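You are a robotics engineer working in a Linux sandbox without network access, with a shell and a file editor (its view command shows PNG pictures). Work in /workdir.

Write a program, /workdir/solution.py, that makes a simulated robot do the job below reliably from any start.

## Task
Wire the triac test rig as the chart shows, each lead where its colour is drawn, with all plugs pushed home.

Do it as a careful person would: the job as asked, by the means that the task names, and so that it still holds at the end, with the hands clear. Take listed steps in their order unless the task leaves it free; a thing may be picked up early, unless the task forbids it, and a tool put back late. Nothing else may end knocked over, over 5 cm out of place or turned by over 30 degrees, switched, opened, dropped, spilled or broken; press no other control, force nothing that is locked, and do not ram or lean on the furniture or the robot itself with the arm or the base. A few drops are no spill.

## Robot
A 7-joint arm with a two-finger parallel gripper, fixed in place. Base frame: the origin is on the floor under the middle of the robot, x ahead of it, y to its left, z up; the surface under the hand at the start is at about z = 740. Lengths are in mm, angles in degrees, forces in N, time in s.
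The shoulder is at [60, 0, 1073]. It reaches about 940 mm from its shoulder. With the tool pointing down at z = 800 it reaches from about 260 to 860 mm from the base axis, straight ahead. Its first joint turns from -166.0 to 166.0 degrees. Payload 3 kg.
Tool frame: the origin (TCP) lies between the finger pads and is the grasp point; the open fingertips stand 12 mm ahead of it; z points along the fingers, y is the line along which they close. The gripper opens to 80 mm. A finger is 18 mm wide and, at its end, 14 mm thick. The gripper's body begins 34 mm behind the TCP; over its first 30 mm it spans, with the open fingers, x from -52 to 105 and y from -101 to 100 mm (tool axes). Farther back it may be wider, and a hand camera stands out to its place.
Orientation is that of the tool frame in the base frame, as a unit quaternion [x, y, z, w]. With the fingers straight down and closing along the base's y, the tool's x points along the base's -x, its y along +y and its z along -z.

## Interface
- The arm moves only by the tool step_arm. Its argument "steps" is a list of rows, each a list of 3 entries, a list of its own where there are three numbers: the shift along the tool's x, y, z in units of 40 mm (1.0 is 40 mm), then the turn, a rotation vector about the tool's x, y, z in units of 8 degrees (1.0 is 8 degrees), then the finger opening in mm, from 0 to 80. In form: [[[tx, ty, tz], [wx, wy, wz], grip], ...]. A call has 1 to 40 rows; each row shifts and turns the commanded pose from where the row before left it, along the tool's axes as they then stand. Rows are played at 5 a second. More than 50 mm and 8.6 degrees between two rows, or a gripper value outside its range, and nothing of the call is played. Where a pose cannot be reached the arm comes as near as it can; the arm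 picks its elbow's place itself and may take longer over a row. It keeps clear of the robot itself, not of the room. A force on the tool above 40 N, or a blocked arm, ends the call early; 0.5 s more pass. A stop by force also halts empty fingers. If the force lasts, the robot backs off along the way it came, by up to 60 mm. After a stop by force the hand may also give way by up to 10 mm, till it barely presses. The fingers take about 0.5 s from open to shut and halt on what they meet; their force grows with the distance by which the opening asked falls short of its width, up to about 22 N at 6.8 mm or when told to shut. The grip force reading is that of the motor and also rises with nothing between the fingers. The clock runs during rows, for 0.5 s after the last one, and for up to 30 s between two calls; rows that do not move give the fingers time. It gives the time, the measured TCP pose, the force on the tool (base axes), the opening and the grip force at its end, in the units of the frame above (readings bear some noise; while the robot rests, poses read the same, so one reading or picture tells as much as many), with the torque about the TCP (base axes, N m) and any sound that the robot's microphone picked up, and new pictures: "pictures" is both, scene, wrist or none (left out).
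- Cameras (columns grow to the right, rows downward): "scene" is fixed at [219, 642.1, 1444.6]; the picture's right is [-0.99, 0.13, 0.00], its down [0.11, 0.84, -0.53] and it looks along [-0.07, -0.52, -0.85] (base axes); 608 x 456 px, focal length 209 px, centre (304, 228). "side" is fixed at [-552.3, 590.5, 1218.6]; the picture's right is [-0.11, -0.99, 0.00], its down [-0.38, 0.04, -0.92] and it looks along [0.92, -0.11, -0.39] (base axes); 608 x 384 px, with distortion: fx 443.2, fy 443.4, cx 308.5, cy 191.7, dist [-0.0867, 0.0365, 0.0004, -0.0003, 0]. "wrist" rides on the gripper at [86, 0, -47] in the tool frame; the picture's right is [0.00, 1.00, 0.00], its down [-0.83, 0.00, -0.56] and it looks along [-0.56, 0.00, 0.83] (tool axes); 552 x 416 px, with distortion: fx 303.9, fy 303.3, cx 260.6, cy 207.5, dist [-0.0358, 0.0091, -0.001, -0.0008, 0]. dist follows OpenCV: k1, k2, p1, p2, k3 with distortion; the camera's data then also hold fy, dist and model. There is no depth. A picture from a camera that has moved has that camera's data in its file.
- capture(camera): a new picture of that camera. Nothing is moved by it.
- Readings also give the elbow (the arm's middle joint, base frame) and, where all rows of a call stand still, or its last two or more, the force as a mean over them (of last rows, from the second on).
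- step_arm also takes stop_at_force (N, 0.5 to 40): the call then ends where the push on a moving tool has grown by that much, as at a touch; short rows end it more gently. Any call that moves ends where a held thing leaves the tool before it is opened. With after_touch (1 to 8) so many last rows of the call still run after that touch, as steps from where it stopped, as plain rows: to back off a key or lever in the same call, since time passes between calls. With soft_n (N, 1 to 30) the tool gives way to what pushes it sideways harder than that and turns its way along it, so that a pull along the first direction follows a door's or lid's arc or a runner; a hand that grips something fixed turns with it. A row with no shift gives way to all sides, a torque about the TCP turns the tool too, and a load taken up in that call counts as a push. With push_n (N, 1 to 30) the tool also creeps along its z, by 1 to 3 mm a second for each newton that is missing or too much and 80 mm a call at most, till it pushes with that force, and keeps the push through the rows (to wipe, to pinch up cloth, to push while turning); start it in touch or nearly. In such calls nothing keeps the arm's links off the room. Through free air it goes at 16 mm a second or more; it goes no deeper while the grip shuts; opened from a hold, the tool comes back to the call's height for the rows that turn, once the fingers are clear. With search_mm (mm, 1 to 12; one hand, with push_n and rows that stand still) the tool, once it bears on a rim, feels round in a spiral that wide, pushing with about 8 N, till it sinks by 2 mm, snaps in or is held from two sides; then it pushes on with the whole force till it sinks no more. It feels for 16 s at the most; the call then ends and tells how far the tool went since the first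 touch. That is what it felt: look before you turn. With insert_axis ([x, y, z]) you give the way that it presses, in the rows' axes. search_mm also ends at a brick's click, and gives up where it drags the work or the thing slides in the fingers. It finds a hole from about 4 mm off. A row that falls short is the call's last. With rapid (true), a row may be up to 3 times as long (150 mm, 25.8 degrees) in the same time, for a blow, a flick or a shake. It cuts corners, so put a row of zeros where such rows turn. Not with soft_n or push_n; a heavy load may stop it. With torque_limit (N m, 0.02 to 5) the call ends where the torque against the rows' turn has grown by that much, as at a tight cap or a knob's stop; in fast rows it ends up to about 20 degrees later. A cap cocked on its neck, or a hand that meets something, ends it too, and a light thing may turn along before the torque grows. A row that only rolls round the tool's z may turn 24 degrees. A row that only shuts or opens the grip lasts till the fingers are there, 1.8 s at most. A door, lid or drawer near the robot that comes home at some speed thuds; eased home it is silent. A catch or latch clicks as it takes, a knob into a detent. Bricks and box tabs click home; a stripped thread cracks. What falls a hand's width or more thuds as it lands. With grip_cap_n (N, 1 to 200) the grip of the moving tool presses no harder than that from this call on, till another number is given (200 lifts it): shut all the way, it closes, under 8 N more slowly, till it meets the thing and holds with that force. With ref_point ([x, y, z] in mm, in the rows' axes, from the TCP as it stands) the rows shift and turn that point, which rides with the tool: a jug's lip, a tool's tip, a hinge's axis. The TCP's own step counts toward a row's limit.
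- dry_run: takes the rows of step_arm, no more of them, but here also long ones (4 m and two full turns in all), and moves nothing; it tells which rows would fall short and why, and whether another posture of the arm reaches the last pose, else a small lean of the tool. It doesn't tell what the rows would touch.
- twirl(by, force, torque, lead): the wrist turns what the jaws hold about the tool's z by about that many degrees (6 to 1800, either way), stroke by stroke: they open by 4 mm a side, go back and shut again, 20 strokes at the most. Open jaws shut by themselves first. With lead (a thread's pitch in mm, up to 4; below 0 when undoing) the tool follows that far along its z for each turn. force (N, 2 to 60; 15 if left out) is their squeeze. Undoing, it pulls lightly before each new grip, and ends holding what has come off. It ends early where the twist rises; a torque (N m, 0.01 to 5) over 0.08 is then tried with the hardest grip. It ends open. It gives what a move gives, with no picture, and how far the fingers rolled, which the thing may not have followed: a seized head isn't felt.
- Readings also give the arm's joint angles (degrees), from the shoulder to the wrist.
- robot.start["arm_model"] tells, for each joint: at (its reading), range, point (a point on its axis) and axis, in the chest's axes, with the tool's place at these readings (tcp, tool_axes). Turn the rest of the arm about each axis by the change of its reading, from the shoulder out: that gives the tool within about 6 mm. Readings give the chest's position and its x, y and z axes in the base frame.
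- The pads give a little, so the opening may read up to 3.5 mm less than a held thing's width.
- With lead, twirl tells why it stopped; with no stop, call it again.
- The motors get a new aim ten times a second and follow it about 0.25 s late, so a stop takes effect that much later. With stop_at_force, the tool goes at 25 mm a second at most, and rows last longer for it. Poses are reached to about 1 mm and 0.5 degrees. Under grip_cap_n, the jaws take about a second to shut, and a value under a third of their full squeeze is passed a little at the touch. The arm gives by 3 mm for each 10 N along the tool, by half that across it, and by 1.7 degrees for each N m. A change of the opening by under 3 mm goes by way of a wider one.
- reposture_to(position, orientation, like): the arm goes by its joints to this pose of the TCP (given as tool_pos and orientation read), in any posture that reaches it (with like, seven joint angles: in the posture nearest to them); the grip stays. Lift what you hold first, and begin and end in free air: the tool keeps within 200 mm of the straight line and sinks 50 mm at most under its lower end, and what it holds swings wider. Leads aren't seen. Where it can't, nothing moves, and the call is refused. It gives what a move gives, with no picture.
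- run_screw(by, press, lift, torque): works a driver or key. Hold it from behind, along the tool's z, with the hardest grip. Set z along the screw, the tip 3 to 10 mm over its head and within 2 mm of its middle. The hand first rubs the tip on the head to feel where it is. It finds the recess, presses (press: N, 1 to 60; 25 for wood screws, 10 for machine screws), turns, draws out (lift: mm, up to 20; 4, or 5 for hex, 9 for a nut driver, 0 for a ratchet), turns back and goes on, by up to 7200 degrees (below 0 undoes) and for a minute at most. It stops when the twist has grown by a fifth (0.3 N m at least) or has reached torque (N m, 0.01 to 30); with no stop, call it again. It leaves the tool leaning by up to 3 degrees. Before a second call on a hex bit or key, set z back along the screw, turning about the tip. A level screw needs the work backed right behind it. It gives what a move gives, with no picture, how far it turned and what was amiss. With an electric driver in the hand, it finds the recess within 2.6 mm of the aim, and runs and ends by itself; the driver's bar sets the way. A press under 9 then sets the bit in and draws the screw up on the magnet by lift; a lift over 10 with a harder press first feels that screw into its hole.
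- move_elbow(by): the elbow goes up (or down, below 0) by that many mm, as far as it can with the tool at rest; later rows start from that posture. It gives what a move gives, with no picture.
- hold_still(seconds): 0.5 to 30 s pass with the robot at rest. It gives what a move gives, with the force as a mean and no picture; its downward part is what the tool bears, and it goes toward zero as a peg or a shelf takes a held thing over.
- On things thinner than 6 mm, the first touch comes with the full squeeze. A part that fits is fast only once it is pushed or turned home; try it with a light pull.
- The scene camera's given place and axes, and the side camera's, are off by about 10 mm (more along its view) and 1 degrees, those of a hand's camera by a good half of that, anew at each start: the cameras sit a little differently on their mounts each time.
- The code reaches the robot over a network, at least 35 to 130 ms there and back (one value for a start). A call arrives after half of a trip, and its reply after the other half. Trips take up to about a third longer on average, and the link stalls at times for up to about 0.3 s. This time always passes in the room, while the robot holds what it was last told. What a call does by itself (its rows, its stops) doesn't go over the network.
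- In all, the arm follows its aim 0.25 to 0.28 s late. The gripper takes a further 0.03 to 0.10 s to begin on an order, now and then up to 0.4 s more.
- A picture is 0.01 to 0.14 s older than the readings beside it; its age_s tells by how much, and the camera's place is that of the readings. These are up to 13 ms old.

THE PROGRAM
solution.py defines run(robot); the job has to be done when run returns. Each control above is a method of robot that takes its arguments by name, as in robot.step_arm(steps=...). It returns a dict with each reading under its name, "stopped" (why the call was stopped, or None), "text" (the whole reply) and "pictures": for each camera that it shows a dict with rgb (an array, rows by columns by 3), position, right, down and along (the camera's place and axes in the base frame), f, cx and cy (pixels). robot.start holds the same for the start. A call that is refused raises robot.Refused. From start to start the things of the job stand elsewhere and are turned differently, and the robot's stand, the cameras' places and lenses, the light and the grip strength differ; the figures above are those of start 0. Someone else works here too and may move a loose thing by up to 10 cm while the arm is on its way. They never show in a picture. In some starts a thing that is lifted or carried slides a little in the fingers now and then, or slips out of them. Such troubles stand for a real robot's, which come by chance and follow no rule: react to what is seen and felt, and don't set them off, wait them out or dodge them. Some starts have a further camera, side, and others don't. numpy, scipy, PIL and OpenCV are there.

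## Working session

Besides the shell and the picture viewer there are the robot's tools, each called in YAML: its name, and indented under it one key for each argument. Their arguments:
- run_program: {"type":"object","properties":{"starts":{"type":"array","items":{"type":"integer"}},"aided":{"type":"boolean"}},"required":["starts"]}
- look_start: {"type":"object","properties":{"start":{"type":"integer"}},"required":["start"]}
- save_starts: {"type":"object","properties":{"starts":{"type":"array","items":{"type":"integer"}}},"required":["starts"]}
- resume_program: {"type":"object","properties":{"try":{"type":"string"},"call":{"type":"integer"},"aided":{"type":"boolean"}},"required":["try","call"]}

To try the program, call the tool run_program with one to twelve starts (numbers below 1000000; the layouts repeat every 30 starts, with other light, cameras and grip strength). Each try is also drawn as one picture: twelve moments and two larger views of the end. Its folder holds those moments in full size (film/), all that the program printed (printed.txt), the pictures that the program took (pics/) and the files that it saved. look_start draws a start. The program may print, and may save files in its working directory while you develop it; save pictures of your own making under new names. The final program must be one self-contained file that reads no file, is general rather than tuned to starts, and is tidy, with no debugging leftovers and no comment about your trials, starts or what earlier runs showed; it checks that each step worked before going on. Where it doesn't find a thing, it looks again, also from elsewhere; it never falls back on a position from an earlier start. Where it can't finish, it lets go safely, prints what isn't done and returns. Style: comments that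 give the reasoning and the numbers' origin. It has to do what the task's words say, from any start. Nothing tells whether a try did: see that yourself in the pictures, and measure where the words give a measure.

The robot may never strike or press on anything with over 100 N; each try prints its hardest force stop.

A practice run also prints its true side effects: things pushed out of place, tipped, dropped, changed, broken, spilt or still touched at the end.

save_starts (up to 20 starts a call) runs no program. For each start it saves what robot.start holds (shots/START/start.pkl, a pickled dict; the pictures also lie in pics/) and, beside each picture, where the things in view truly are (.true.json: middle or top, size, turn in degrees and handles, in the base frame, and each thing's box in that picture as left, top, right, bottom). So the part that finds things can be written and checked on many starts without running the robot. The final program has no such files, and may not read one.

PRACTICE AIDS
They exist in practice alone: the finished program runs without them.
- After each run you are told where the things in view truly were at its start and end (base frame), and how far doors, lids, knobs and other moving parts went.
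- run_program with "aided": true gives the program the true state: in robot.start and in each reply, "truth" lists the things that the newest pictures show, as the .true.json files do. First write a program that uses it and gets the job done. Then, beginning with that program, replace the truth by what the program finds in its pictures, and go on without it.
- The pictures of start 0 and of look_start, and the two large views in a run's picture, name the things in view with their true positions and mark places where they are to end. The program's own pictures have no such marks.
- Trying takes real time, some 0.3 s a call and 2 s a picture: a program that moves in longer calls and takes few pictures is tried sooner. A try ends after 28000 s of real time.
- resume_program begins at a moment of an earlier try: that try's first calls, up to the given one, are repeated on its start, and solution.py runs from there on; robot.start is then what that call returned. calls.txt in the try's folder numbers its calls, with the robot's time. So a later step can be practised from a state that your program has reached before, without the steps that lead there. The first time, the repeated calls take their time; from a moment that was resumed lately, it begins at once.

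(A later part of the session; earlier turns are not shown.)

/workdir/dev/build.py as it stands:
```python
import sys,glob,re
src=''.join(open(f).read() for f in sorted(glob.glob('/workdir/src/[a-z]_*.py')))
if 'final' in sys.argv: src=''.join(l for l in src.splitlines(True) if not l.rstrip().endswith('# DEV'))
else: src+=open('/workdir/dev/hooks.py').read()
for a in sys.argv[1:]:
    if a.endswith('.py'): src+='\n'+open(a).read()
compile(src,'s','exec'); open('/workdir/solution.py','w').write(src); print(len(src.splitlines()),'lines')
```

View /tmp/m.png

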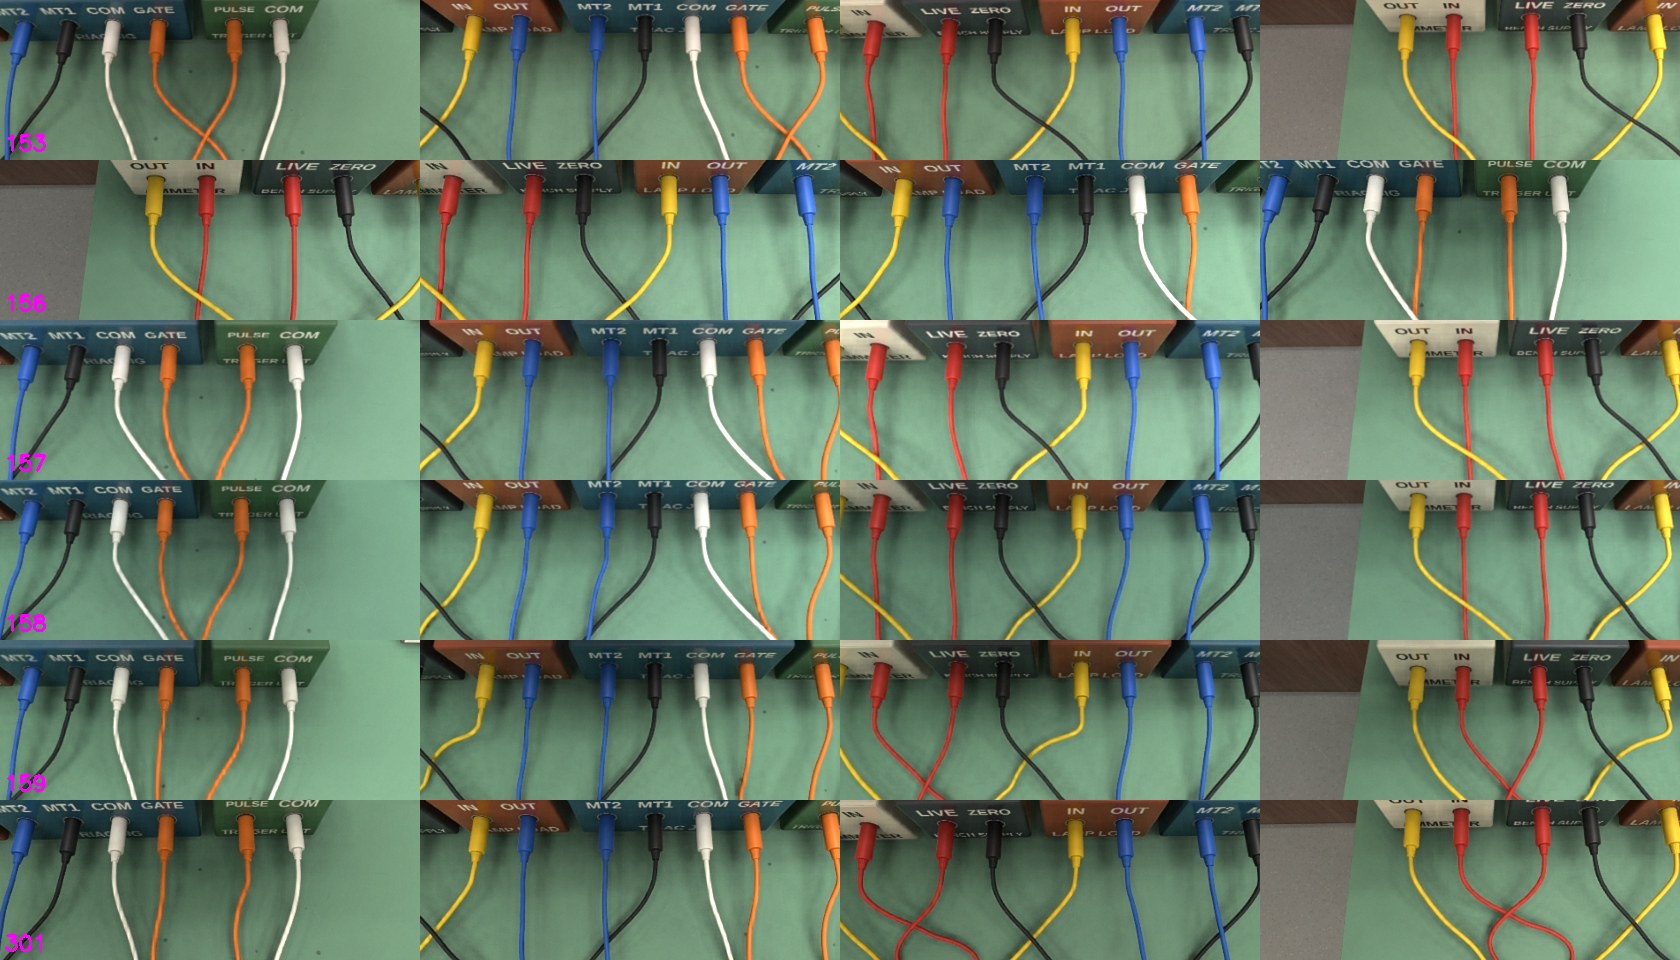

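```bash
cd /workdir && ls && wc -l src/*.py && python dev/build.py final && wc -l solution.py && python dev/chk.py; sed -n 1,330p solution.py
```

```text
dev
pics
runs
shots
solution.py
src
start0
v
  141 src/a_geom.py
  100 src/b_rig.py
  379 src/c_see.py
  283 src/d_plan.py
  140 src/e_arm.py
  575 src/f_job.py
 1618 total
1581 lines
1581 solution.py
undefined set()
attrs {'min', 'argmin'}
unused {'__init__', 'run'}
"""Wire the triac test rig as its chart shows.

The row of sockets gives a frame for the rig and calibrates the hand camera, which then reads the
chart and finds the plugs by their colour. Each lead is lifted by one plug till it hangs free of
the others; its second plug is laid on a bare place, and both are pushed in till they snap home.
A lead whose plugs cannot be taken where they lie is first laid out anew. At the end the camera
checks every socket. Lengths are in mm, angles in degrees, forces in N.
"""
import collections
import contextlib
import copy
import functools
import itertools

import cv2
import numpy as np
from scipy.ndimage import median_filter
from scipy.optimize import least_squares, linear_sum_assignment
from scipy.spatial.transform import Rotation

X, Y, Z = np.eye(3)

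# The rig, as measured in calibrated hand-camera pictures. Rig frame: origin on the bench under
# the middle of the row of sockets, x to the right, y into the boxes, z up.
BENCH_Z = 740.0                  # base frame; a first guess from the task's text
SOCKET_X = np.cumsum([0, 40, 66, 40, 66, 40, 66, 40, 40, 40, 66, 40]) - 272.0
SOCKET_Z = 34.0
BOX_HALF_ROW, BOX_DEPTH, BOX_HEIGHT = 298.0, 110.0, 70.0
# Middle, width and (log R/G, log B/G) of the tops of supply, lamp load, jig and trigger unit.
BOX_TOPS = [(-146, 92, (0.0, 0.08)), (-40, 92, (0.72, -0.28)),
            (106, 172, (-0.42, 0.30)), (252, 92, (-0.38, -0.42))]


class GiveUp(Exception):
    """The job cannot go on."""


def unit(v):
    return v / np.linalg.norm(v, axis=-1, keepdims=True)


def wrap(angle):
    return (angle + 180.0) % 360.0 - 180.0


def direction(heading, pitch=0.0):
    """Unit vector; heading 0 points at the boxes, positive headings to the left."""
    h, p = np.radians(heading), np.radians(pitch)
    return np.array([-np.sin(h) * np.cos(p), np.cos(h) * np.cos(p), np.sin(p)])


def heading_of(v):
    return np.degrees(np.arctan2(-v[0], v[1]))


def tool_axes(heading, tilt):
    """Fingers down and leaning ahead by tilt, closing across the heading, camera behind."""
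    z = direction(heading, tilt - 90.0)
    y = direction(heading + 90.0)
    return np.array([np.cross(y, z), y, z]).T


def grid(origin, u, v, us, vs):
    """Points origin + a u + b v; a runs along the columns, b along the rows."""
    return origin + us[None, :, None] * u + vs[:, None, None] * v


def peak(scores):
    """Best score and its (column, row), refined by a parabola through its neighbours."""
    r, c = np.unravel_index(scores.argmax(), scores.shape)
    place = []
    for line, i in ((scores[r], c), (scores[:, c], r)):
        bend = line[i - 1] - 2 * line[i] + line[i + 1] if 0 < i < len(line) - 1 else 0.0
        place.append(i + (0.5 * (line[i - 1] - line[i + 1]) / bend if bend < 0 else 0.0))
    return scores[r, c], np.array(place)


class Frame:
    """A level frame inside the base frame."""

    def __init__(self, origin=(0.0, 0.0, 0.0), turn=0.0):
        self.origin, self.turn = np.array(origin, float), turn
        self.axes = Rotation.from_euler('z', turn, degrees=True).as_matrix()

    def inward(self, p):
        return (np.asarray(p, float) - self.origin) @ self.axes

    def outward(self, p):
        return self.origin + np.asarray(p, float) @ self.axes.T


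class View:
    """A picture with its camera's lens, place and axes (columns: right, down, along)."""

    def __init__(self, picture):
        self.rgb = np.asarray(picture['rgb'])
        self.pos = np.array(picture['position'], float)
        axes = np.array([picture[k] for k in ('right', 'down', 'along')], float).T
        self.axes = Rotation.from_matrix(axes).as_matrix()
        self.focal = np.array([picture['f'], picture.get('fy', picture['f'])], float)
        self.centre = np.array([picture['cx'], picture['cy']]) - 0.5   # to pixel middles
        self.dist = np.array(picture.get('dist', np.zeros(5)), float)

    def seen_in(self, frame, mount=np.zeros(6)):
        """The same view in another frame, with the camera's mounting error taken out."""
        view = copy.copy(self)
        view.pos = frame.inward(self.pos + self.axes @ mount[:3])
        view.axes = (frame.axes.T @ self.axes
                     @ Rotation.from_rotvec(np.radians(mount[3:])).as_matrix())
        return view

    def project(self, points):
        """Pixels of points; those behind or far beside the camera land outside the picture."""
        q = (points - self.pos) @ self.axes
        n = q[..., :2] / np.maximum(q[..., 2:], 1e-3)
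        x, y = n[..., 0], n[..., 1]
        r2 = np.minimum(x * x + y * y, 4.0)
        k1, k2, p1, p2, k3 = self.dist
        gain = 1 + r2 * (k1 + r2 * (k2 + r2 * k3))
        bent = np.stack([x * gain + 2 * p1 * x * y + p2 * (r2 + 2 * x * x),
                         y * gain + p1 * (r2 + 2 * y * y) + 2 * p2 * x * y], -1)
        return np.clip(bent * self.focal + self.centre, -9999, 9999)

    def shows(self, points, margin=0):
        px = self.project(points)
        return ((px >= margin) & (px < np.array(self.rgb.shape[1::-1]) - margin)).all(-1)

    def sample(self, points, image=None):
        """The picture, or an image of its size, at a grid of points; 0 outside it."""
        px = self.project(points).astype(np.float32)
        image = self.rgb if image is None else image
        return cv2.remap(image, px[..., 0], px[..., 1], cv2.INTER_LINEAR)

    def grey(self):
        return self.rgb.astype(np.float32).mean(-1)


def chroma(rgb):
    """(log R/G, log B/G): blind to shade, and a colour cast only shifts it."""
    log = np.log(np.asarray(rgb, np.float32) + 4.0)
    return log[..., [0, 2]] - log[..., 1:2]


# ---------------------------------------------------------------------------- finding the rig

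def guess_rig(views):
    """Rig frame, to some 30 mm and 10 degrees, from the colours of the boxes' tops."""
    cell = 8.0
    span = np.arange(-1200.0, 1201.0, cell)
    plane = grid(Z * (BENCH_Z + BOX_HEIGHT), X, Y, span, span)
    likeness = np.zeros(plane.shape[:2] + (len(BOX_TOPS),), np.float32)
    for view in views:
        seen, shown = chroma(view.sample(plane)), view.shows(plane)
        for k, (_, _, colour) in enumerate(BOX_TOPS):
            likeness[..., k] += shown * np.exp(-((seen - colour) ** 2).sum(-1) / (2 * 0.17 ** 2))
    likeness /= len(views)
    middle, best = (len(span) - 1) / 2, (0.0, None)
    for turn in np.arange(-180.0, 180.0, 3.0):
        turned = cv2.warpAffine(likeness, cv2.getRotationMatrix2D((middle, middle), turn, 1),
                                plane.shape[:2])
        # A product, so that all four tops have to be there; the sockets face the robot.
        score = (span > 250)[:, None] * 1.0
        for k, (x, width, _) in enumerate(BOX_TOPS):
            mean = cv2.blur(turned[..., k], (int(width / cell) | 1, int(BOX_DEPTH / cell) | 1))
            score = score * (0.03 + np.roll(mean, (-round(BOX_DEPTH / 2 / cell),
                                                   -round(x / cell)), (0, 1)))
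        row, column = np.unravel_index(score.argmax(), score.shape)
        if score[row, column] > best[0]:
            origin = Frame(turn=turn).outward([span[column], span[row], BENCH_Z])
            best = (score[row, column], Frame(origin, turn))
    return best[1]


def ring_match(image, cell):
    """Likeness to a socket: pale rings of radius 7.6 and 2.75 mm with dark metal between."""
    span = np.arange(-round(8.5 / cell), round(8.5 / cell) + 1) * cell
    r = np.hypot(*np.meshgrid(span, span))
    pattern = np.exp(-((r - 7.6) / 0.8) ** 2) + 0.6 * np.exp(-((r - 2.75) / 0.7) ** 2)
    score = cv2.matchTemplate(image, pattern.astype(np.float32), cv2.TM_CCOEFF_NORMED,
                              mask=(r < 8.4).astype(np.float32))
    return np.where(np.abs(score) <= 1.0, score, 0.0)


def find_socket_row(view):
    """(socket, pixel) of the sockets in a picture whose rig frame is only a guess."""
    grey = view.grey()
    xs, ys, zs = np.arange(-400, 400, 0.5), np.arange(-120, 120, 1.0), np.arange(-17, 18) * 0.5
    score = np.array([ring_match(view.sample(grid(Y * y + Z * SOCKET_Z, X, Z, xs, zs), grey),
                                 0.5)[0] for y in ys])
    rows, columns = np.nonzero((score > 0.6) & (score == cv2.dilate(score, np.ones((15, 31)))))
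    rings = np.c_[xs[17 + columns], ys[rows], np.full(len(rows), SOCKET_Z)]
    # Try two rings as two sockets far apart. The camera's mounting error scales the row by up
    # to a tenth. The row has stretches of four sockets that look alike, so ask for eight.
    best = []
    for left, right in itertools.permutations(rings, 2):
        for i, j in itertools.product(range(3), range(9, 12)):
            along = (right - left) / (SOCKET_X[j] - SOCKET_X[i])
            if abs(np.linalg.norm(along) - 1) < 0.1 and abs(along[1]) < 0.4 * along[0]:
                row = left + (SOCKET_X - SOCKET_X[i])[:, None] * along
                gaps = np.linalg.norm(row[:, None] - rings, axis=-1)
                found = [(k, view.project(rings[g.argmin()])) for k, g in enumerate(gaps)
                         if g.min() < 4]
                best = max(best, found, key=len)
    return best if len(best) >= 8 else []


def socket_place(k):
    return np.array([SOCKET_X[k], 0.0, SOCKET_Z])


def spot_sockets(view, reach, least=0.78):
    """(socket, pixel) of each empty socket that is seen within reach mm of where it is expected."""
    cell, grey, found = 0.25, view.grey(), []
    span = np.arange(-round((8.5 + reach) / cell), round((8.5 + reach) / cell) + 1) * cell
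    for k in range(len(SOCKET_X)):
        score = ring_match(view.sample(grid(socket_place(k), X, Z, span, span), grey), cell)
        match, place = peak(score)
        dx, dz = (place - (len(score) - 1) / 2) * cell
        point = socket_place(k) + dx * X + dz * Z
        if match > least and view.shows(point, 14):
            found.append((k, view.project(point)))
    return found


def adjust(sightings, frame, mount):
    """Fit the rig frame and the hand camera's mounting error to all sockets seen so far.

    Returns both, and the median misfit in pixels."""
    def misfit(p):
        rig = Frame(p[:3], p[3])
        return np.concatenate([(view.seen_in(rig, p[4:]).project(
            np.array([socket_place(k) for k, _ in found])) - [px for _, px in found]).ravel()
            for view, found in sightings])

    def cost(p):
        # Rings are found to 0.3 px; the task gives the mounting error as about 5 mm, 0.6 degrees.
        return np.r_[misfit(p) / 0.3, p[4:7] / 7.0, p[7:] / 0.7, (p[2] - BENCH_Z) / 5.0]

    p = least_squares(cost, np.r_[frame.origin, frame.turn, mount], loss='soft_l1',
                      x_scale='jac').x
    return Frame(p[:3], p[3]), p[4:], np.median(np.abs(misfit(p)))


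# ------------------------------------------------------------------------------ seeing colours

# (log R/G, log B/G) of the leads, less that of the bench's green, which takes out the camera's
# colour cast. White and black are the same grey and are told apart by their brightness.
LEADS = {'red': (1.32, 0.06), 'orange': (1.02, -0.66), 'yellow': (0.45, -1.10),
         'blue': (-0.22, 0.76), 'white': (0.27, 0.14), 'black': (0.27, 0.14)}
BENCH_CHROMA = np.array([-0.29, -0.16])
FINGER_HALF, FINGER_THICK, FINGER_TIP = 9.0, 14.0, 12.0     # from the task's text


def ramp(value, low, high):
    return np.clip((value - low) / (high - low), 0.0, 1.0)


def mix_of(colour):
    """Shares of R, G and B, in which a blend of two colours lies on the line between them."""
    rgb = np.exp(np.insert(colour, 1, 0.0, axis=-1)) * np.float32([0.75, 1.0, 0.85])
    return rgb / rgb.sum(-1, keepdims=True)


@functools.lru_cache(maxsize=None)
def lens_rays(shape, focal, centre, dist):
    """The ray of each pixel, in the camera's axes."""
    pixels = np.stack(np.indices(shape)[::-1], -1).reshape(-1, 1, 2).astype(float)
    lens = np.array([[focal[0], 0, centre[0]], [0, focal[1], centre[1]], [0, 0, 1]])
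    flat = cv2.undistortPoints(pixels, lens, np.array(dist)).reshape(shape + (2,))
    return unit(np.dstack([flat, np.ones(shape)]))


class Sight:
    """A hand-camera picture in the rig frame, sorted into bench and the leads' colours.

    share[colour] is how much of each pixel has that colour, and thing how much is not bench.
    Both count only where valid: against the bench, and not behind the fingers."""

    def __init__(self, view, tool_pos, tool_frame, opening):
        self.view = view
        self.rays = lens_rays(view.rgb.shape[:2], tuple(view.focal), tuple(view.centre),
                              tuple(view.dist)) @ view.axes.T
        landing = view.pos - self.rays * (view.pos[2] / np.minimum(self.rays[..., 2:], -1e-3))
        self.valid = (landing[..., 1] < -1.0) & ~self.fingers(tool_pos, tool_frame, opening)
        self.sort_colours()

    def fingers(self, tool_pos, tool_frame, opening):
        """The pixels that the fingers may hide."""
        eye, rays = (self.view.pos - tool_pos) @ tool_frame, self.rays @ tool_frame
        hidden = np.zeros(rays.shape[:2], bool)
        for x in np.linspace(-FINGER_HALF - 1, FINGER_HALF + 1, 6):
            at = eye + rays * ((x - eye[0]) / np.minimum(rays[..., :1], -1e-3))
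            aside, back = np.abs(at[..., 1]) - opening / 2, FINGER_TIP + 1.5 - at[..., 2]
            hidden |= (back > 0) & (aside > -2) & (aside < FINGER_THICK + 5 + 2 * back)
        return hidden

    def sort_colours(self):
        rgb = cv2.GaussianBlur(self.view.rgb.astype(np.float32), (0, 0), 0.6)
        colour, light = chroma(rgb), np.log(rgb[..., 1] + 4.0)
        green = self.valid & (np.abs(colour - BENCH_CHROMA).max(-1) < 0.16)
        bench = np.median(colour[green], 0) if green.sum() > 2000 else BENCH_CHROMA
        green = (self.valid & (np.abs(colour - bench).max(-1) < 0.09)).astype(np.uint8)
        # The floor beyond the bench is grey as well. The bench is the hull of all that is green.
        solid = cv2.findNonZero(cv2.morphologyEx(green, cv2.MORPH_OPEN, np.ones((7, 7))))
        top = np.zeros_like(green)
        if solid is not None:
            cv2.fillConvexPoly(top, cv2.convexHull(solid), 1)
        self.valid &= cv2.erode(top, np.ones((3, 3))) > 0
        # The hand shades the bench, so brightness is measured against the bench nearby.
        weight = green.astype(np.float32) + 1e-4
        light = light - cv2.blur(light * weight, (91, 91)) / cv2.blur(weight, (91, 91))
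        offset = mix_of(colour - bench.astype(np.float32)) - mix_of(np.zeros(2, np.float32))
        blend, miss = {}, {}
        for name, lead in LEADS.items():
            line = mix_of(np.float32(lead)) - mix_of(np.zeros(2, np.float32))
            blend[name] = offset @ line / (line @ line)
            miss[name] = np.linalg.norm(offset - np.clip(blend[name], 0, 1.5)[..., None] * line,
                                        axis=-1)
        hues = [name for name in LEADS if name not in ('white', 'black')]
        nearest = np.min([miss[name] for name in hues], 0)
        share = {name: ramp(blend[name], 0.3, 0.75) * (miss[name] <= nearest) for name in hues}
        tinted = np.max(list(share.values()), 0)
        # A blurred edge of red or orange on green looks grey too. Half a pixel of white
        # outshines the other half of green; half a pixel of black hardly changes its hue.
        grey = (1 - ramp(miss['white'], 0.04, 0.07)) * (1 - cv2.dilate(tinted, np.ones((3, 3))))
        pale = grey * ramp(blend['white'], 0.5, 0.85)
        share['white'] = pale * ramp(light, -0.3, 0.0)
        # From far up a black cable is three pixels wide, and the camera blurs hues more than that.
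        faint = (0.0, 0.25) if self.view.pos[2] > 220 else (0.2, 0.55)
        black = grey * ramp(blend['black'], *faint) * ramp(-light, 0.35, 0.6)
```

```bash
cd /workdir && sed -n 330,760p solution.py
```

```text
        black = grey * ramp(blend['black'], *faint) * ramp(-light, 0.35, 0.6)
        # The shine along a black barrel is black too; the shaded rim of another lead is not.
        shine = np.minimum(cv2.morphologyEx(black, cv2.MORPH_CLOSE, np.ones((9, 9))), pale)
        black = np.maximum(black, shine * (light < 0.1))
        share['white'] *= 1 - black
        share['black'] = black * (1 - cv2.dilate(np.maximum(tinted, share['white']), np.ones((5, 5))))
        thing = np.max([tinted, share['black'], pale], 0)
        self.share = {name: (s * self.valid).astype(np.float32) for name, s in share.items()}
        self.thing = (thing * self.valid).astype(np.float32)

    def others(self, colour):
        return np.max([s for name, s in self.share.items() if name != colour], 0)

    def covers(self, points):
        """Which points of a grid are seen against the bench."""
        return self.view.sample(points, self.valid.astype(np.float32)) > 0.99

    def around(self, plug, margin):
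        """The window of the picture that holds a plug and margin mm around it."""
        ends = np.array([plug.point(TAIL[0]), plug.point(PIN[1])])
        px = self.view.project((ends[:, None] + (6 + margin) * np.r_[np.eye(3), -np.eye(3)]))
        (left, top), (right, bottom) = px.min((0, 1)).clip(0), px.max((0, 1)).clip(0) + 1
        return slice(int(top), int(bottom)), slice(int(left), int(right))


def read_chart(view):
    """The lead's colour for each socket, or None if the chart is not clearly read.

    The chart leans behind the boxes and shows the sockets as a row of dots, spaced like the real
    ones at three quarters of the size. From each dot a line of the lead's colour runs down over
    plain paper."""
    xs, ups = np.arange(-350.0, 400.0), np.arange(-80.0, 30.0)
    sheet = grid(np.array([0.0, 197.0, 224.0]), X, direction(0, 68.7), xs, ups)
    image = view.sample(sheet).astype(np.float32)
    best = (0.0, None)
    for slope, row in itertools.product((-0.03, 0.0, 0.03), range(20, len(ups) - 20, 3)):
        band = cv2.warpAffine(image, np.array([[1, 0, 0], [slope, 1, row - 6 - slope * len(xs) / 2]]),
                              (len(xs), 12), flags=cv2.INTER_LINEAR | cv2.WARP_INVERSE_MAP)
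        line = np.log(band.mean(0) + 4.0)
        # The paper is the middle value of the 25 mm around; the lines are 6 mm wide.
        paper = median_filter(line, (25, 1))
        ink = np.log(cv2.blur(band, (5, 1)).mean(0) + 4.0) - paper
        strength = np.convolve(np.minimum(np.abs(line - paper).max(-1), 0.4), np.ones(7) / 7, 'same')
        for scale in np.arange(0.69, 0.81, 0.004):
            dots = np.round(SOCKET_X * scale).astype(int)
            middles = np.arange(20 - dots[0], len(xs) - 20 - dots[-1])[:, None] + dots
            between = np.maximum(strength[middles - 12], strength[middles + 12])
            score = (strength[middles] - between).mean(1) - 0.5 * paper[middles, 0].std(1)
            if score.max() > best[0]:
                best = (score.max(), ink[middles[score.argmax()]])
    if best[0] < 0.15:
        return None
    # Log R, G, B of the printed lines against the paper, scaled to their strongest part.
    printed = {'red': (-0.2, -0.95, -1), 'orange': (0, -0.52, -1), 'yellow': (0, -0.17, -1),
               'blue': (-1, -0.66, -0.17), 'white': (0.05, 0.05, 0.05), 'black': (-1, -1, -1)}
    names = 2 * list(printed)
    inks = best[1] / np.maximum(np.abs(best[1]).max(-1, keepdims=True), 0.6)
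    cost = np.linalg.norm(inks[:, None] - [printed[name] for name in names], axis=-1)
    dots, chosen = linear_sum_assignment(cost)
    return [names[i] for i in chosen] if cost[dots, chosen].max() < 0.7 else None


# -------------------------------------------------------------------------------- seeing plugs

# A plug's parts as (from, to, radius) along its axis from the middle of its barrel.
BARREL, PIN = (-15.0, 15.0, 6.0), (15.0, 32.0, 2.0)
SLEEVE, TAIL = (-24.0, -15.0, 3.0), (-36.0, -24.0, 2.0)
CABLE_RADIUS = 2.0
SEATED_Y = -14.0                 # the middle of a barrel that is pushed home
OUTLINE_GROWTH = {'yellow': 0.7, 'black': -1.1}     # by blur, as measured on plugs that are home


class Plug:
    """A plug of some colour: the middle of its barrel, and the axis toward its pin."""
    body, ends = (BARREL, SLEEVE), (PIN, TAIL)      # what must show the colour, and what may
    radius = BARREL[2]

    def __init__(self, colour, centre, axis, fit=0.0):
        self.colour, self.centre, self.axis, self.fit = colour, centre, axis, fit

    @property
    def heading(self):
        return heading_of(self.axis)

    @property
    def pitch(self):
        return np.degrees(np.arcsin(self.axis[2]))

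    def point(self, along):
        return self.centre + along * self.axis

    def gap(self, point):
        """How far a point is from the plug and the straight piece of cable behind it."""
        along = np.clip((point - self.centre) @ self.axis, TAIL[0] - 15.0, PIN[1])
        return np.linalg.norm(point - self.point(along))

    def moved(self, centre, axis):
        return type(self)(self.colour, centre, axis, self.fit)

    def miss(self, eye, rays, *parts):
        """By how many mm the rays from eye pass outside the parts; below 0 where they hit."""
        offset = eye - self.centre
        slope, ahead = rays @ self.axis, offset @ self.axis
        sine = np.sqrt(np.maximum(1 - slope ** 2, 1e-6))
        aside = np.abs(rays @ np.cross(offset, self.axis)) / sine
        along = ahead - (rays @ offset - slope * ahead) / sine ** 2 * slope
        misses = []
        for start, end, radius in parts:
            beyond = np.abs(along - (start + end) / 2) - (end - start) / 2
            chord = np.sqrt(np.maximum(radius ** 2 - aside ** 2, 0.0))
            misses.append(np.maximum(aside - radius, beyond * sine - np.abs(slope) * chord))
        return np.min(misses, 0)


class Stretch(Plug):
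    """A short piece of cable, seen and grasped like a thin plug."""
    radius = CABLE_RADIUS
    body, ends = ((-9.0, 9.0, radius),), ((8.0, 20.0, 5.0), (-20.0, -8.0, 5.0))    # it may curve


def fit_plug(sights, plug, pose, spread):
    """Fit a plug's outline to its colour in the pictures.

    pose(p) is the plug for the numbers p, which are about 0 give or take spread. The result's
    fit is the share of its barrel that shows the colour, less that of the rim around it."""
    data = []
    for sight in sights:
        window = sight.around(plug, 8.0)
        rays, own = sight.rays[window], sight.share[plug.colour][window]
        # Another lead may lie over the plug, so its pixels tell nothing.
        use = ((plug.miss(sight.view.pos, rays, *plug.body) < 7.0) & sight.valid[window]
               & (sight.others(plug.colour)[window] < 0.4))
        stride = 1 + use.sum() // 1500
        pixel = np.linalg.norm(plug.centre - sight.view.pos) / sight.view.focal[0]
        data.append((sight.view.pos, rays[use][::stride], own[use][::stride], pixel))

    def misfit(p, blur):
        model, errors = pose(p), []
        for eye, rays, own, pixel in data:
            must, may = (ramp(-model.miss(eye, rays, *parts), -blur * pixel, blur * pixel)
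                         for parts in (plug.body, plug.ends))
            errors.append(own - np.clip(own, must, np.maximum(must, may)))
        return np.concatenate(errors + [p / spread])

    p = np.zeros(len(spread))
    for blur in (4.0, 1.3):
        p = least_squares(misfit, p, args=(blur,), x_scale=spread, max_nfev=10, ftol=1e-3).x
    model = pose(p)
    inner, rim = [np.zeros(1)], [np.zeros(1)]
    for eye, rays, own, _ in data:
        miss = model.miss(eye, rays, plug.body[0])
        inner.append(own[miss < -0.5])
        rim.append(own[(miss > 1.5) & (miss < 4.0)])
    model.fit = np.concatenate(inner).mean() - np.concatenate(rim).mean()
    return model


def fit_lying(sights, plug):
    """Refine a plug on the bench. Its height and pitch are free where two pictures tell them."""
    def pose(p):
        lift, pitch = p[3:] if len(p) > 3 else (0.0, 0.0)
        return plug.moved(plug.centre + [p[0], p[1], lift],
                          direction(plug.heading + p[2], plug.pitch + pitch))

    spread = np.array([5.0, 5.0, 10.0, 2.0, 4.0])
    return fit_plug(sights, plug, pose, spread if len(sights) > 1 else spread[:3])


def sound_height(sights, plug):
    """A thing that the first picture shows, slid along its rays to where the others show it.

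    It is found as if it lay on the bench, but it may rest on wired leads, up to their height."""
    eye = sights[0].view.pos
    heights = np.array([(z - rise, z + rise) for z in np.arange(plug.radius, 50.0, 2.0)
                        for rise in range(-6, 7, 2) if z - abs(rise) >= plug.radius])
    rays = np.array([plug.point(-12.0), plug.point(12.0)]) - eye
    ends = eye + rays * ((heights - eye[2]) / rays[:, 2])[..., None]
    lines = ends[:, :1] + np.linspace(0, 1, 13)[:, None] * (ends[:, 1:] - ends[:, :1])
    score = sum(sight.view.sample(lines, cv2.blur(sight.share[plug.colour], (5, 5))).mean(1)
                for sight in sights[1:])
    back, front = ends[np.argmax(score - 0.002 * heights.sum(1))]       # in doubt, the lower
    return plug.moved((back + front) / 2, unit(front - back))


def along_and_aside(heading, reach):
    """For a square of 1 mm cells, how far each is along and beside a line through its middle."""
    x, y = np.meshgrid(*2 * [np.arange(-reach, reach + 1)])
    ahead = direction(heading)
    return x * ahead[0] + y * ahead[1], np.abs(x * ahead[1] - y * ahead[0])


@functools.lru_cache(maxsize=None)
def plug_pattern(heading):
    """Weights, at 1 mm a cell, that respond to a barrel with its sleeve and cable behind it."""
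    along, aside = along_and_aside(heading, 42)
    zones = [(1.0, (np.abs(along) < 14) & (aside < 5)),
             (-0.7, (np.abs(along) < 14) & (aside > 9.5) & (aside < 13)),
             (-0.3, (np.abs(along) > 20) & (np.abs(along) < 26) & (aside > 4) & (aside < 7)),
             (0.2, (along < -18) & (along > -25) & (aside < 3)),
             (-0.2, (along > 18) & (along < 25) & (aside < 3)),
             (0.3, (along < -32) & (along > -41) & (aside < 6)),
             (-0.15, (along > 33) & (along < 41) & (aside < 6))]
    return sum(weight * zone / zone.sum() for weight, zone in zones).astype(np.float32)


# A plan is the part of the bench where leads may lie, seen from above at 1 mm a cell.
PLAN_X, PLAN_Y = np.arange(-400.0, 400.0), np.arange(-340.0, 40.0)


def plan_points(height):
    return grid(Z * height, X, Y, PLAN_X, PLAN_Y)


def passing_under(own, other):
    """The cells of two plans where the one colour has a gap that the other fills."""
    gaps = cv2.morphologyEx(own, cv2.MORPH_CLOSE, np.ones((9, 9))) - own
    return np.minimum(gaps, cv2.dilate(other, np.ones((3, 3))))


def cell_of(point):
    return int(round(point[0] - PLAN_X[0])), int(round(point[1] - PLAN_Y[0]))


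def find_plugs(sight, colour):
    """The plugs of a colour that lie on the bench in a picture."""
    points, plugs = plan_points(BARREL[2]), []
    plan = sight.view.sample(points, sight.share[colour])
    plan += passing_under(plan, sight.view.sample(points, sight.others(colour)))
    for _ in range(6):
        # Only barrels are thick: a cable fills less than half of a 9 mm square.
        _, thick, _, spot = cv2.minMaxLoc(cv2.blur(plan, (9, 9)))
        if thick < 0.7:
            break
        patch = cv2.getRectSubPix(plan, (117, 117), spot)
        score, place, heading = max(
            (peak(cv2.matchTemplate(patch, plug_pattern(heading), cv2.TM_CCORR)) + (heading,)
             for heading in range(-180, 180, 8)), key=lambda found: found[0])
        x, y = place - 16 + [PLAN_X[spot[0]], PLAN_Y[spot[1]]]
        cv2.circle(plan, spot, 6, 0, -1)
        if score > 0.7:
            plug = fit_lying([sight], Plug(colour, np.array([x, y, BARREL[2]]), direction(heading)))
            cv2.line(plan, cell_of(plug.point(-14)), cell_of(plug.point(14)), 0, 16)
            whole = sight.covers(np.array([[plug.point(-28), plug.point(17)]])).all()
            if plug.fit > 0.6 and whole:
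                plugs.append(plug)
    return plugs


def find_stretches(sight, colour):
    """Straight pieces of a lead's cable with room for a finger on each side, the barest first."""
    points, headings = plan_points(CABLE_RADIUS), range(-90, 90, 10)
    own = sight.view.sample(points, sight.share[colour])
    busy = np.maximum(sight.view.sample(points, sight.thing), ~sight.covers(points))
    scores = []
    for heading in headings:
        along, aside = along_and_aside(heading, 26)
        core = (np.abs(along) < 11) & (aside < 1.5)
        beside = (np.abs(along) < 13) & (aside > 5) & (aside < FINGER_THICK + 8)
        scores.append(cv2.filter2D(own, -1, np.float32(core / core.sum()))
                      - 4 * cv2.filter2D(busy, -1, np.float32(beside / beside.sum())))
    best, stretches = np.max(scores, 0), []
    for _ in range(12):
        _, score, _, (column, row) = cv2.minMaxLoc(best)
        if score < 0.4:
            break
        heading = headings[np.argmax([s[row, column] for s in scores])]
        stretches.append(Stretch(colour, points[row, column], direction(heading), score))
        cv2.circle(best, (column, row), 20, 0, -1)
    return stretches


def seated_plug(colour, socket, y=SEATED_Y):
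    return Plug(colour, socket_place(socket) + y * Y, Y)


def fit_seated(sight, socket, colour):
    """The plug of that colour that sticks in a socket, or None."""
    # Only the barrel's rear end and the sleeve are seen against the bench. That end is where
    # the colour begins to fill a strip twice as wide as the cable.
    ys = np.arange(-62.0, -17.0)
    strip = grid(socket_place(socket), X, Y, np.arange(-4.0, 5.0), ys)
    thick = np.nonzero(sight.view.sample(strip, sight.share[colour]).mean(1) > 0.8)[0]
    if len(thick) < 3:
        return None
    start = seated_plug(colour, socket, ys[thick[0]] - BARREL[0] + 4)
    plug = fit_plug([sight], start, lambda p: start.moved(start.centre + [p[0], p[1], 0.0], Y),
                    np.array([1.0, 5.0]))
    plug.centre[1] += OUTLINE_GROWTH.get(colour, 0.0)
    return plug if plug.fit > 0.5 else None


# ---------------------------------------------------------------------------- planning grasps

SHOULDER = np.array([60.0, 0.0, 1073.0])
# Lower edges of the hand in the tool frame: body, the box on its front, the camera behind it.
HAND = np.array([(x, y, z) for y in np.linspace(-104, 104, 9)
                 for x, z in ((-22, -34), (22, -34), (-28, -55), (28, -55))]
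                + [(x, y, -46) for x, y in itertools.product((-53, 70, 106), (-20, 20))], float)


def in_reach(frame, pos, axes):
    """Whether the arm gets there with its elbow still bent and its last joint in range.

    From the arm model: the wrist is 207 mm behind the TCP and 88 mm off its axis, upper arm and
    forearm stretch to 719 mm, and the last joint turns from -209 to 119 degrees."""
    place, z = frame.outward(pos), frame.axes @ axes[:, 2]
    to_wrist = place - 207.0 * z - SHOULDER
    along = to_wrist @ z
    stretch = np.hypot(along, np.linalg.norm(to_wrist - along * z) - 88.0)
    heading = heading_of(-axes[:, 0])
    roll = wrap(heading_of(place - SHOULDER) - frame.turn) - heading
    # Moves turn the short way, so no heading may be half a turn from those of the looks.
    return 240.0 < stretch < 703.0 and -195.0 < roll < 105.0 and abs(heading) < 135.0


def finger_points(opening):
    """Corners of the fingers in the tool frame; they grow 12 mm thicker toward the hand."""
    return np.array([(x, side * (opening / 2 + y), z) for side in (-1, 1)
                     for x in (-FINGER_HALF, FINGER_HALF)
                     for z, thick in ((FINGER_TIP, FINGER_THICK), (-10, 18.0), (-25, 26.0))
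                     for y in (0, thick / 2, thick)])


def hand_clear(pos, axes, opening, taken):
    """Whether the hand keeps off bench, boxes, charts and the plugs in the taken sockets."""
    x, y, z = (pos + np.r_[HAND, finger_points(opening)] @ axes.T).T
    boxes = (y > -3) & (z < BOX_HEIGHT + 4) & (np.abs(x) < BOX_HALF_ROW + 4)
    lamp = (y > 30) & (z < 140)
    chart = (y > -14) & (x > 315) & (z < 300)        # the other rig's, right of the boxes
    plugs = (y > -42) & (z < SOCKET_Z + 9) & (
        np.abs(x[:, None] - SOCKET_X[sorted(taken)]) < 9).any(1)
    return not (boxes | lamp | chart | plugs).any() and z[:len(HAND)].min() > 15


def tip_depth(tilt):
    """How far the fingertips' lower edge is under the TCP."""
    return FINGER_TIP * np.cos(np.radians(tilt)) + FINGER_HALF * abs(np.sin(np.radians(tilt)))


class Clutter:
    """What lies around a plug and its cable, from pictures taken from different sides.

    A point in the air is free if any picture sees the bench, or this plug, behind it."""

    def __init__(self, sights, plug, mates):
        self.sights, self.mates = sights, mates
        self.shown, self.free, self.well_free = [], [], []
        for sight in sights:
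            eye = sight.view.pos
            pixel = np.linalg.norm(plug.centre - eye) / sight.view.focal[0]
            own = plug.miss(eye, sight.rays, *plug.body, *plug.ends) < 2.0
            pin = plug.miss(eye, sight.rays, plug.ends[0]) < 2.0        # steel looks grey
            hued = np.max([s for name, s in sight.share.items()
                           if name not in (plug.colour, 'white', 'black')], 0)
            foreign = np.where(pin, hued, np.where(own, sight.others(plug.colour), sight.thing))
            # Only the core of a black cable is told from a shadow.
            foreign = np.maximum(foreign, cv2.dilate(sight.share['black'] * ~own, np.ones((3, 3))))
            # What is under 2 mm wide is the blurred edge of something, not a cable.
            square = np.ones(2 * [int(2.0 / pixel) | 1])
            foreign = cv2.morphologyEx(np.float32(foreign > 0.5), cv2.MORPH_OPEN, square)
            self.shown.append(foreign)
            self.free.append(sight.valid * (1 - foreign))
            self.well_free.append(sight.valid * (1 - cv2.dilate(foreign, square)))

    def in_way(self, grasp):
        """Square mm of things, seen from above, that the fingers would meet or pinch."""
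        # The lead's other plug may lie across this one, where its colour does not give it away.
        if any(mate.gap(grasp.point) < FINGER_HALF + 3.0 for mate in self.mates):
            return np.inf
        ahead, left = direction(grasp.heading), direction(grasp.heading + 90.0)
        half_width, lean = grasp.opening / 2 + FINGER_THICK + 1, np.tan(np.radians(grasp.tilt))
        along, aside = np.arange(-10.5, 11.0, 1.5), np.arange(-half_width, half_width + 0.1, 1.5)

        def sample(images, heights):
            """Truth values by picture, height, row and column."""
            points = np.concatenate([grid(grasp.point + (Z - ahead * lean) * (z - grasp.point[2]),
                                          left, ahead, aside, along) for z in heights])
            return np.array([sight.view.sample(points, image).reshape(len(heights), len(along), -1)
                             for sight, image in zip(self.sights, images)]) > 0.5

        # A flat cable shows at the same place in every picture in which the plug does not hide it.
        flat = sample(self.shown, [CABLE_RADIUS]).sum(0) >= 2
        # The outlines of a cable in the air meet only within about 2 mm of its height. They are
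        # widened for safety, though not so low down that flat cables would seem to reach there.
        low, high = np.arange(9.0, 15.0, 2.0), np.arange(15.0, 52.0, 2.0)
        filled = np.r_[flat, ~sample(self.free, low).any(0), ~sample(self.well_free, high).any(0)]
        return 2.25 * filled[np.r_[2 * CABLE_RADIUS, low, high] > grasp.lift].any(0).sum()


class Grasp:
    """A way to take hold of a lead.

    point is what comes between the fingers, and lift is the fingertips' height over the bench."""

    def __init__(self, point, heading, tilt, lift, opening, width):
        self.point, self.heading, self.tilt, self.lift = point, heading, tilt, lift
        self.opening, self.width = opening, width
        self.axes = tool_axes(heading, tilt)

    def tcp(self, higher=0.0):
        """The TCP's place on the tool's axis through point, at the hold or that much higher."""
        height = tip_depth(self.tilt) + self.lift + higher
        return self.point + self.axes[:, 2] * (height - self.point[2]) / self.axes[2, 2]


TILTS = (10.0, 14.0, 18.0, 22.0)     # upright, the hand would hit the boxes; more lowers the camera
UPRIGHT = (0.0, 5.0) + TILTS         # away from the boxes, level fingertips reach deepest


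def best_grasp(options, tilts, lift, clutter, frame, taken):
    """The cheapest of the options (cost, point, heading, opening, width) that has room, or None."""
    best = (np.inf, None)
    for cost, point, heading, opening, width in sorted(options, key=lambda option: option[0]):
        if cost >= best[0]:
            break
        for tilt in tilts:
            grasp = Grasp(point, heading, tilt, lift, opening, width)
            if (in_reach(frame, grasp.tcp(), grasp.axes)
                    and hand_clear(grasp.tcp(), grasp.axes, opening, taken)):
                cost += 0.1 * (tilt - tilts[0])
                if cost < best[0] and clutter.in_way(grasp) <= 5:
                    best = (cost, grasp)
                break
    return best[1]


def barrel_options(plug, alongs):
    """Holds on the barrel. The closing fingers square up a plug that lies askew between them."""
    for along, skew, gap in itertools.product(alongs, (0, -12, 12, -24, 24, -36, 36), (6.0, 3.0)):
        slant = np.radians(abs(skew))
        opening = 2 * (BARREL[2] / np.cos(slant) + FINGER_HALF * np.tan(slant) + gap)
```

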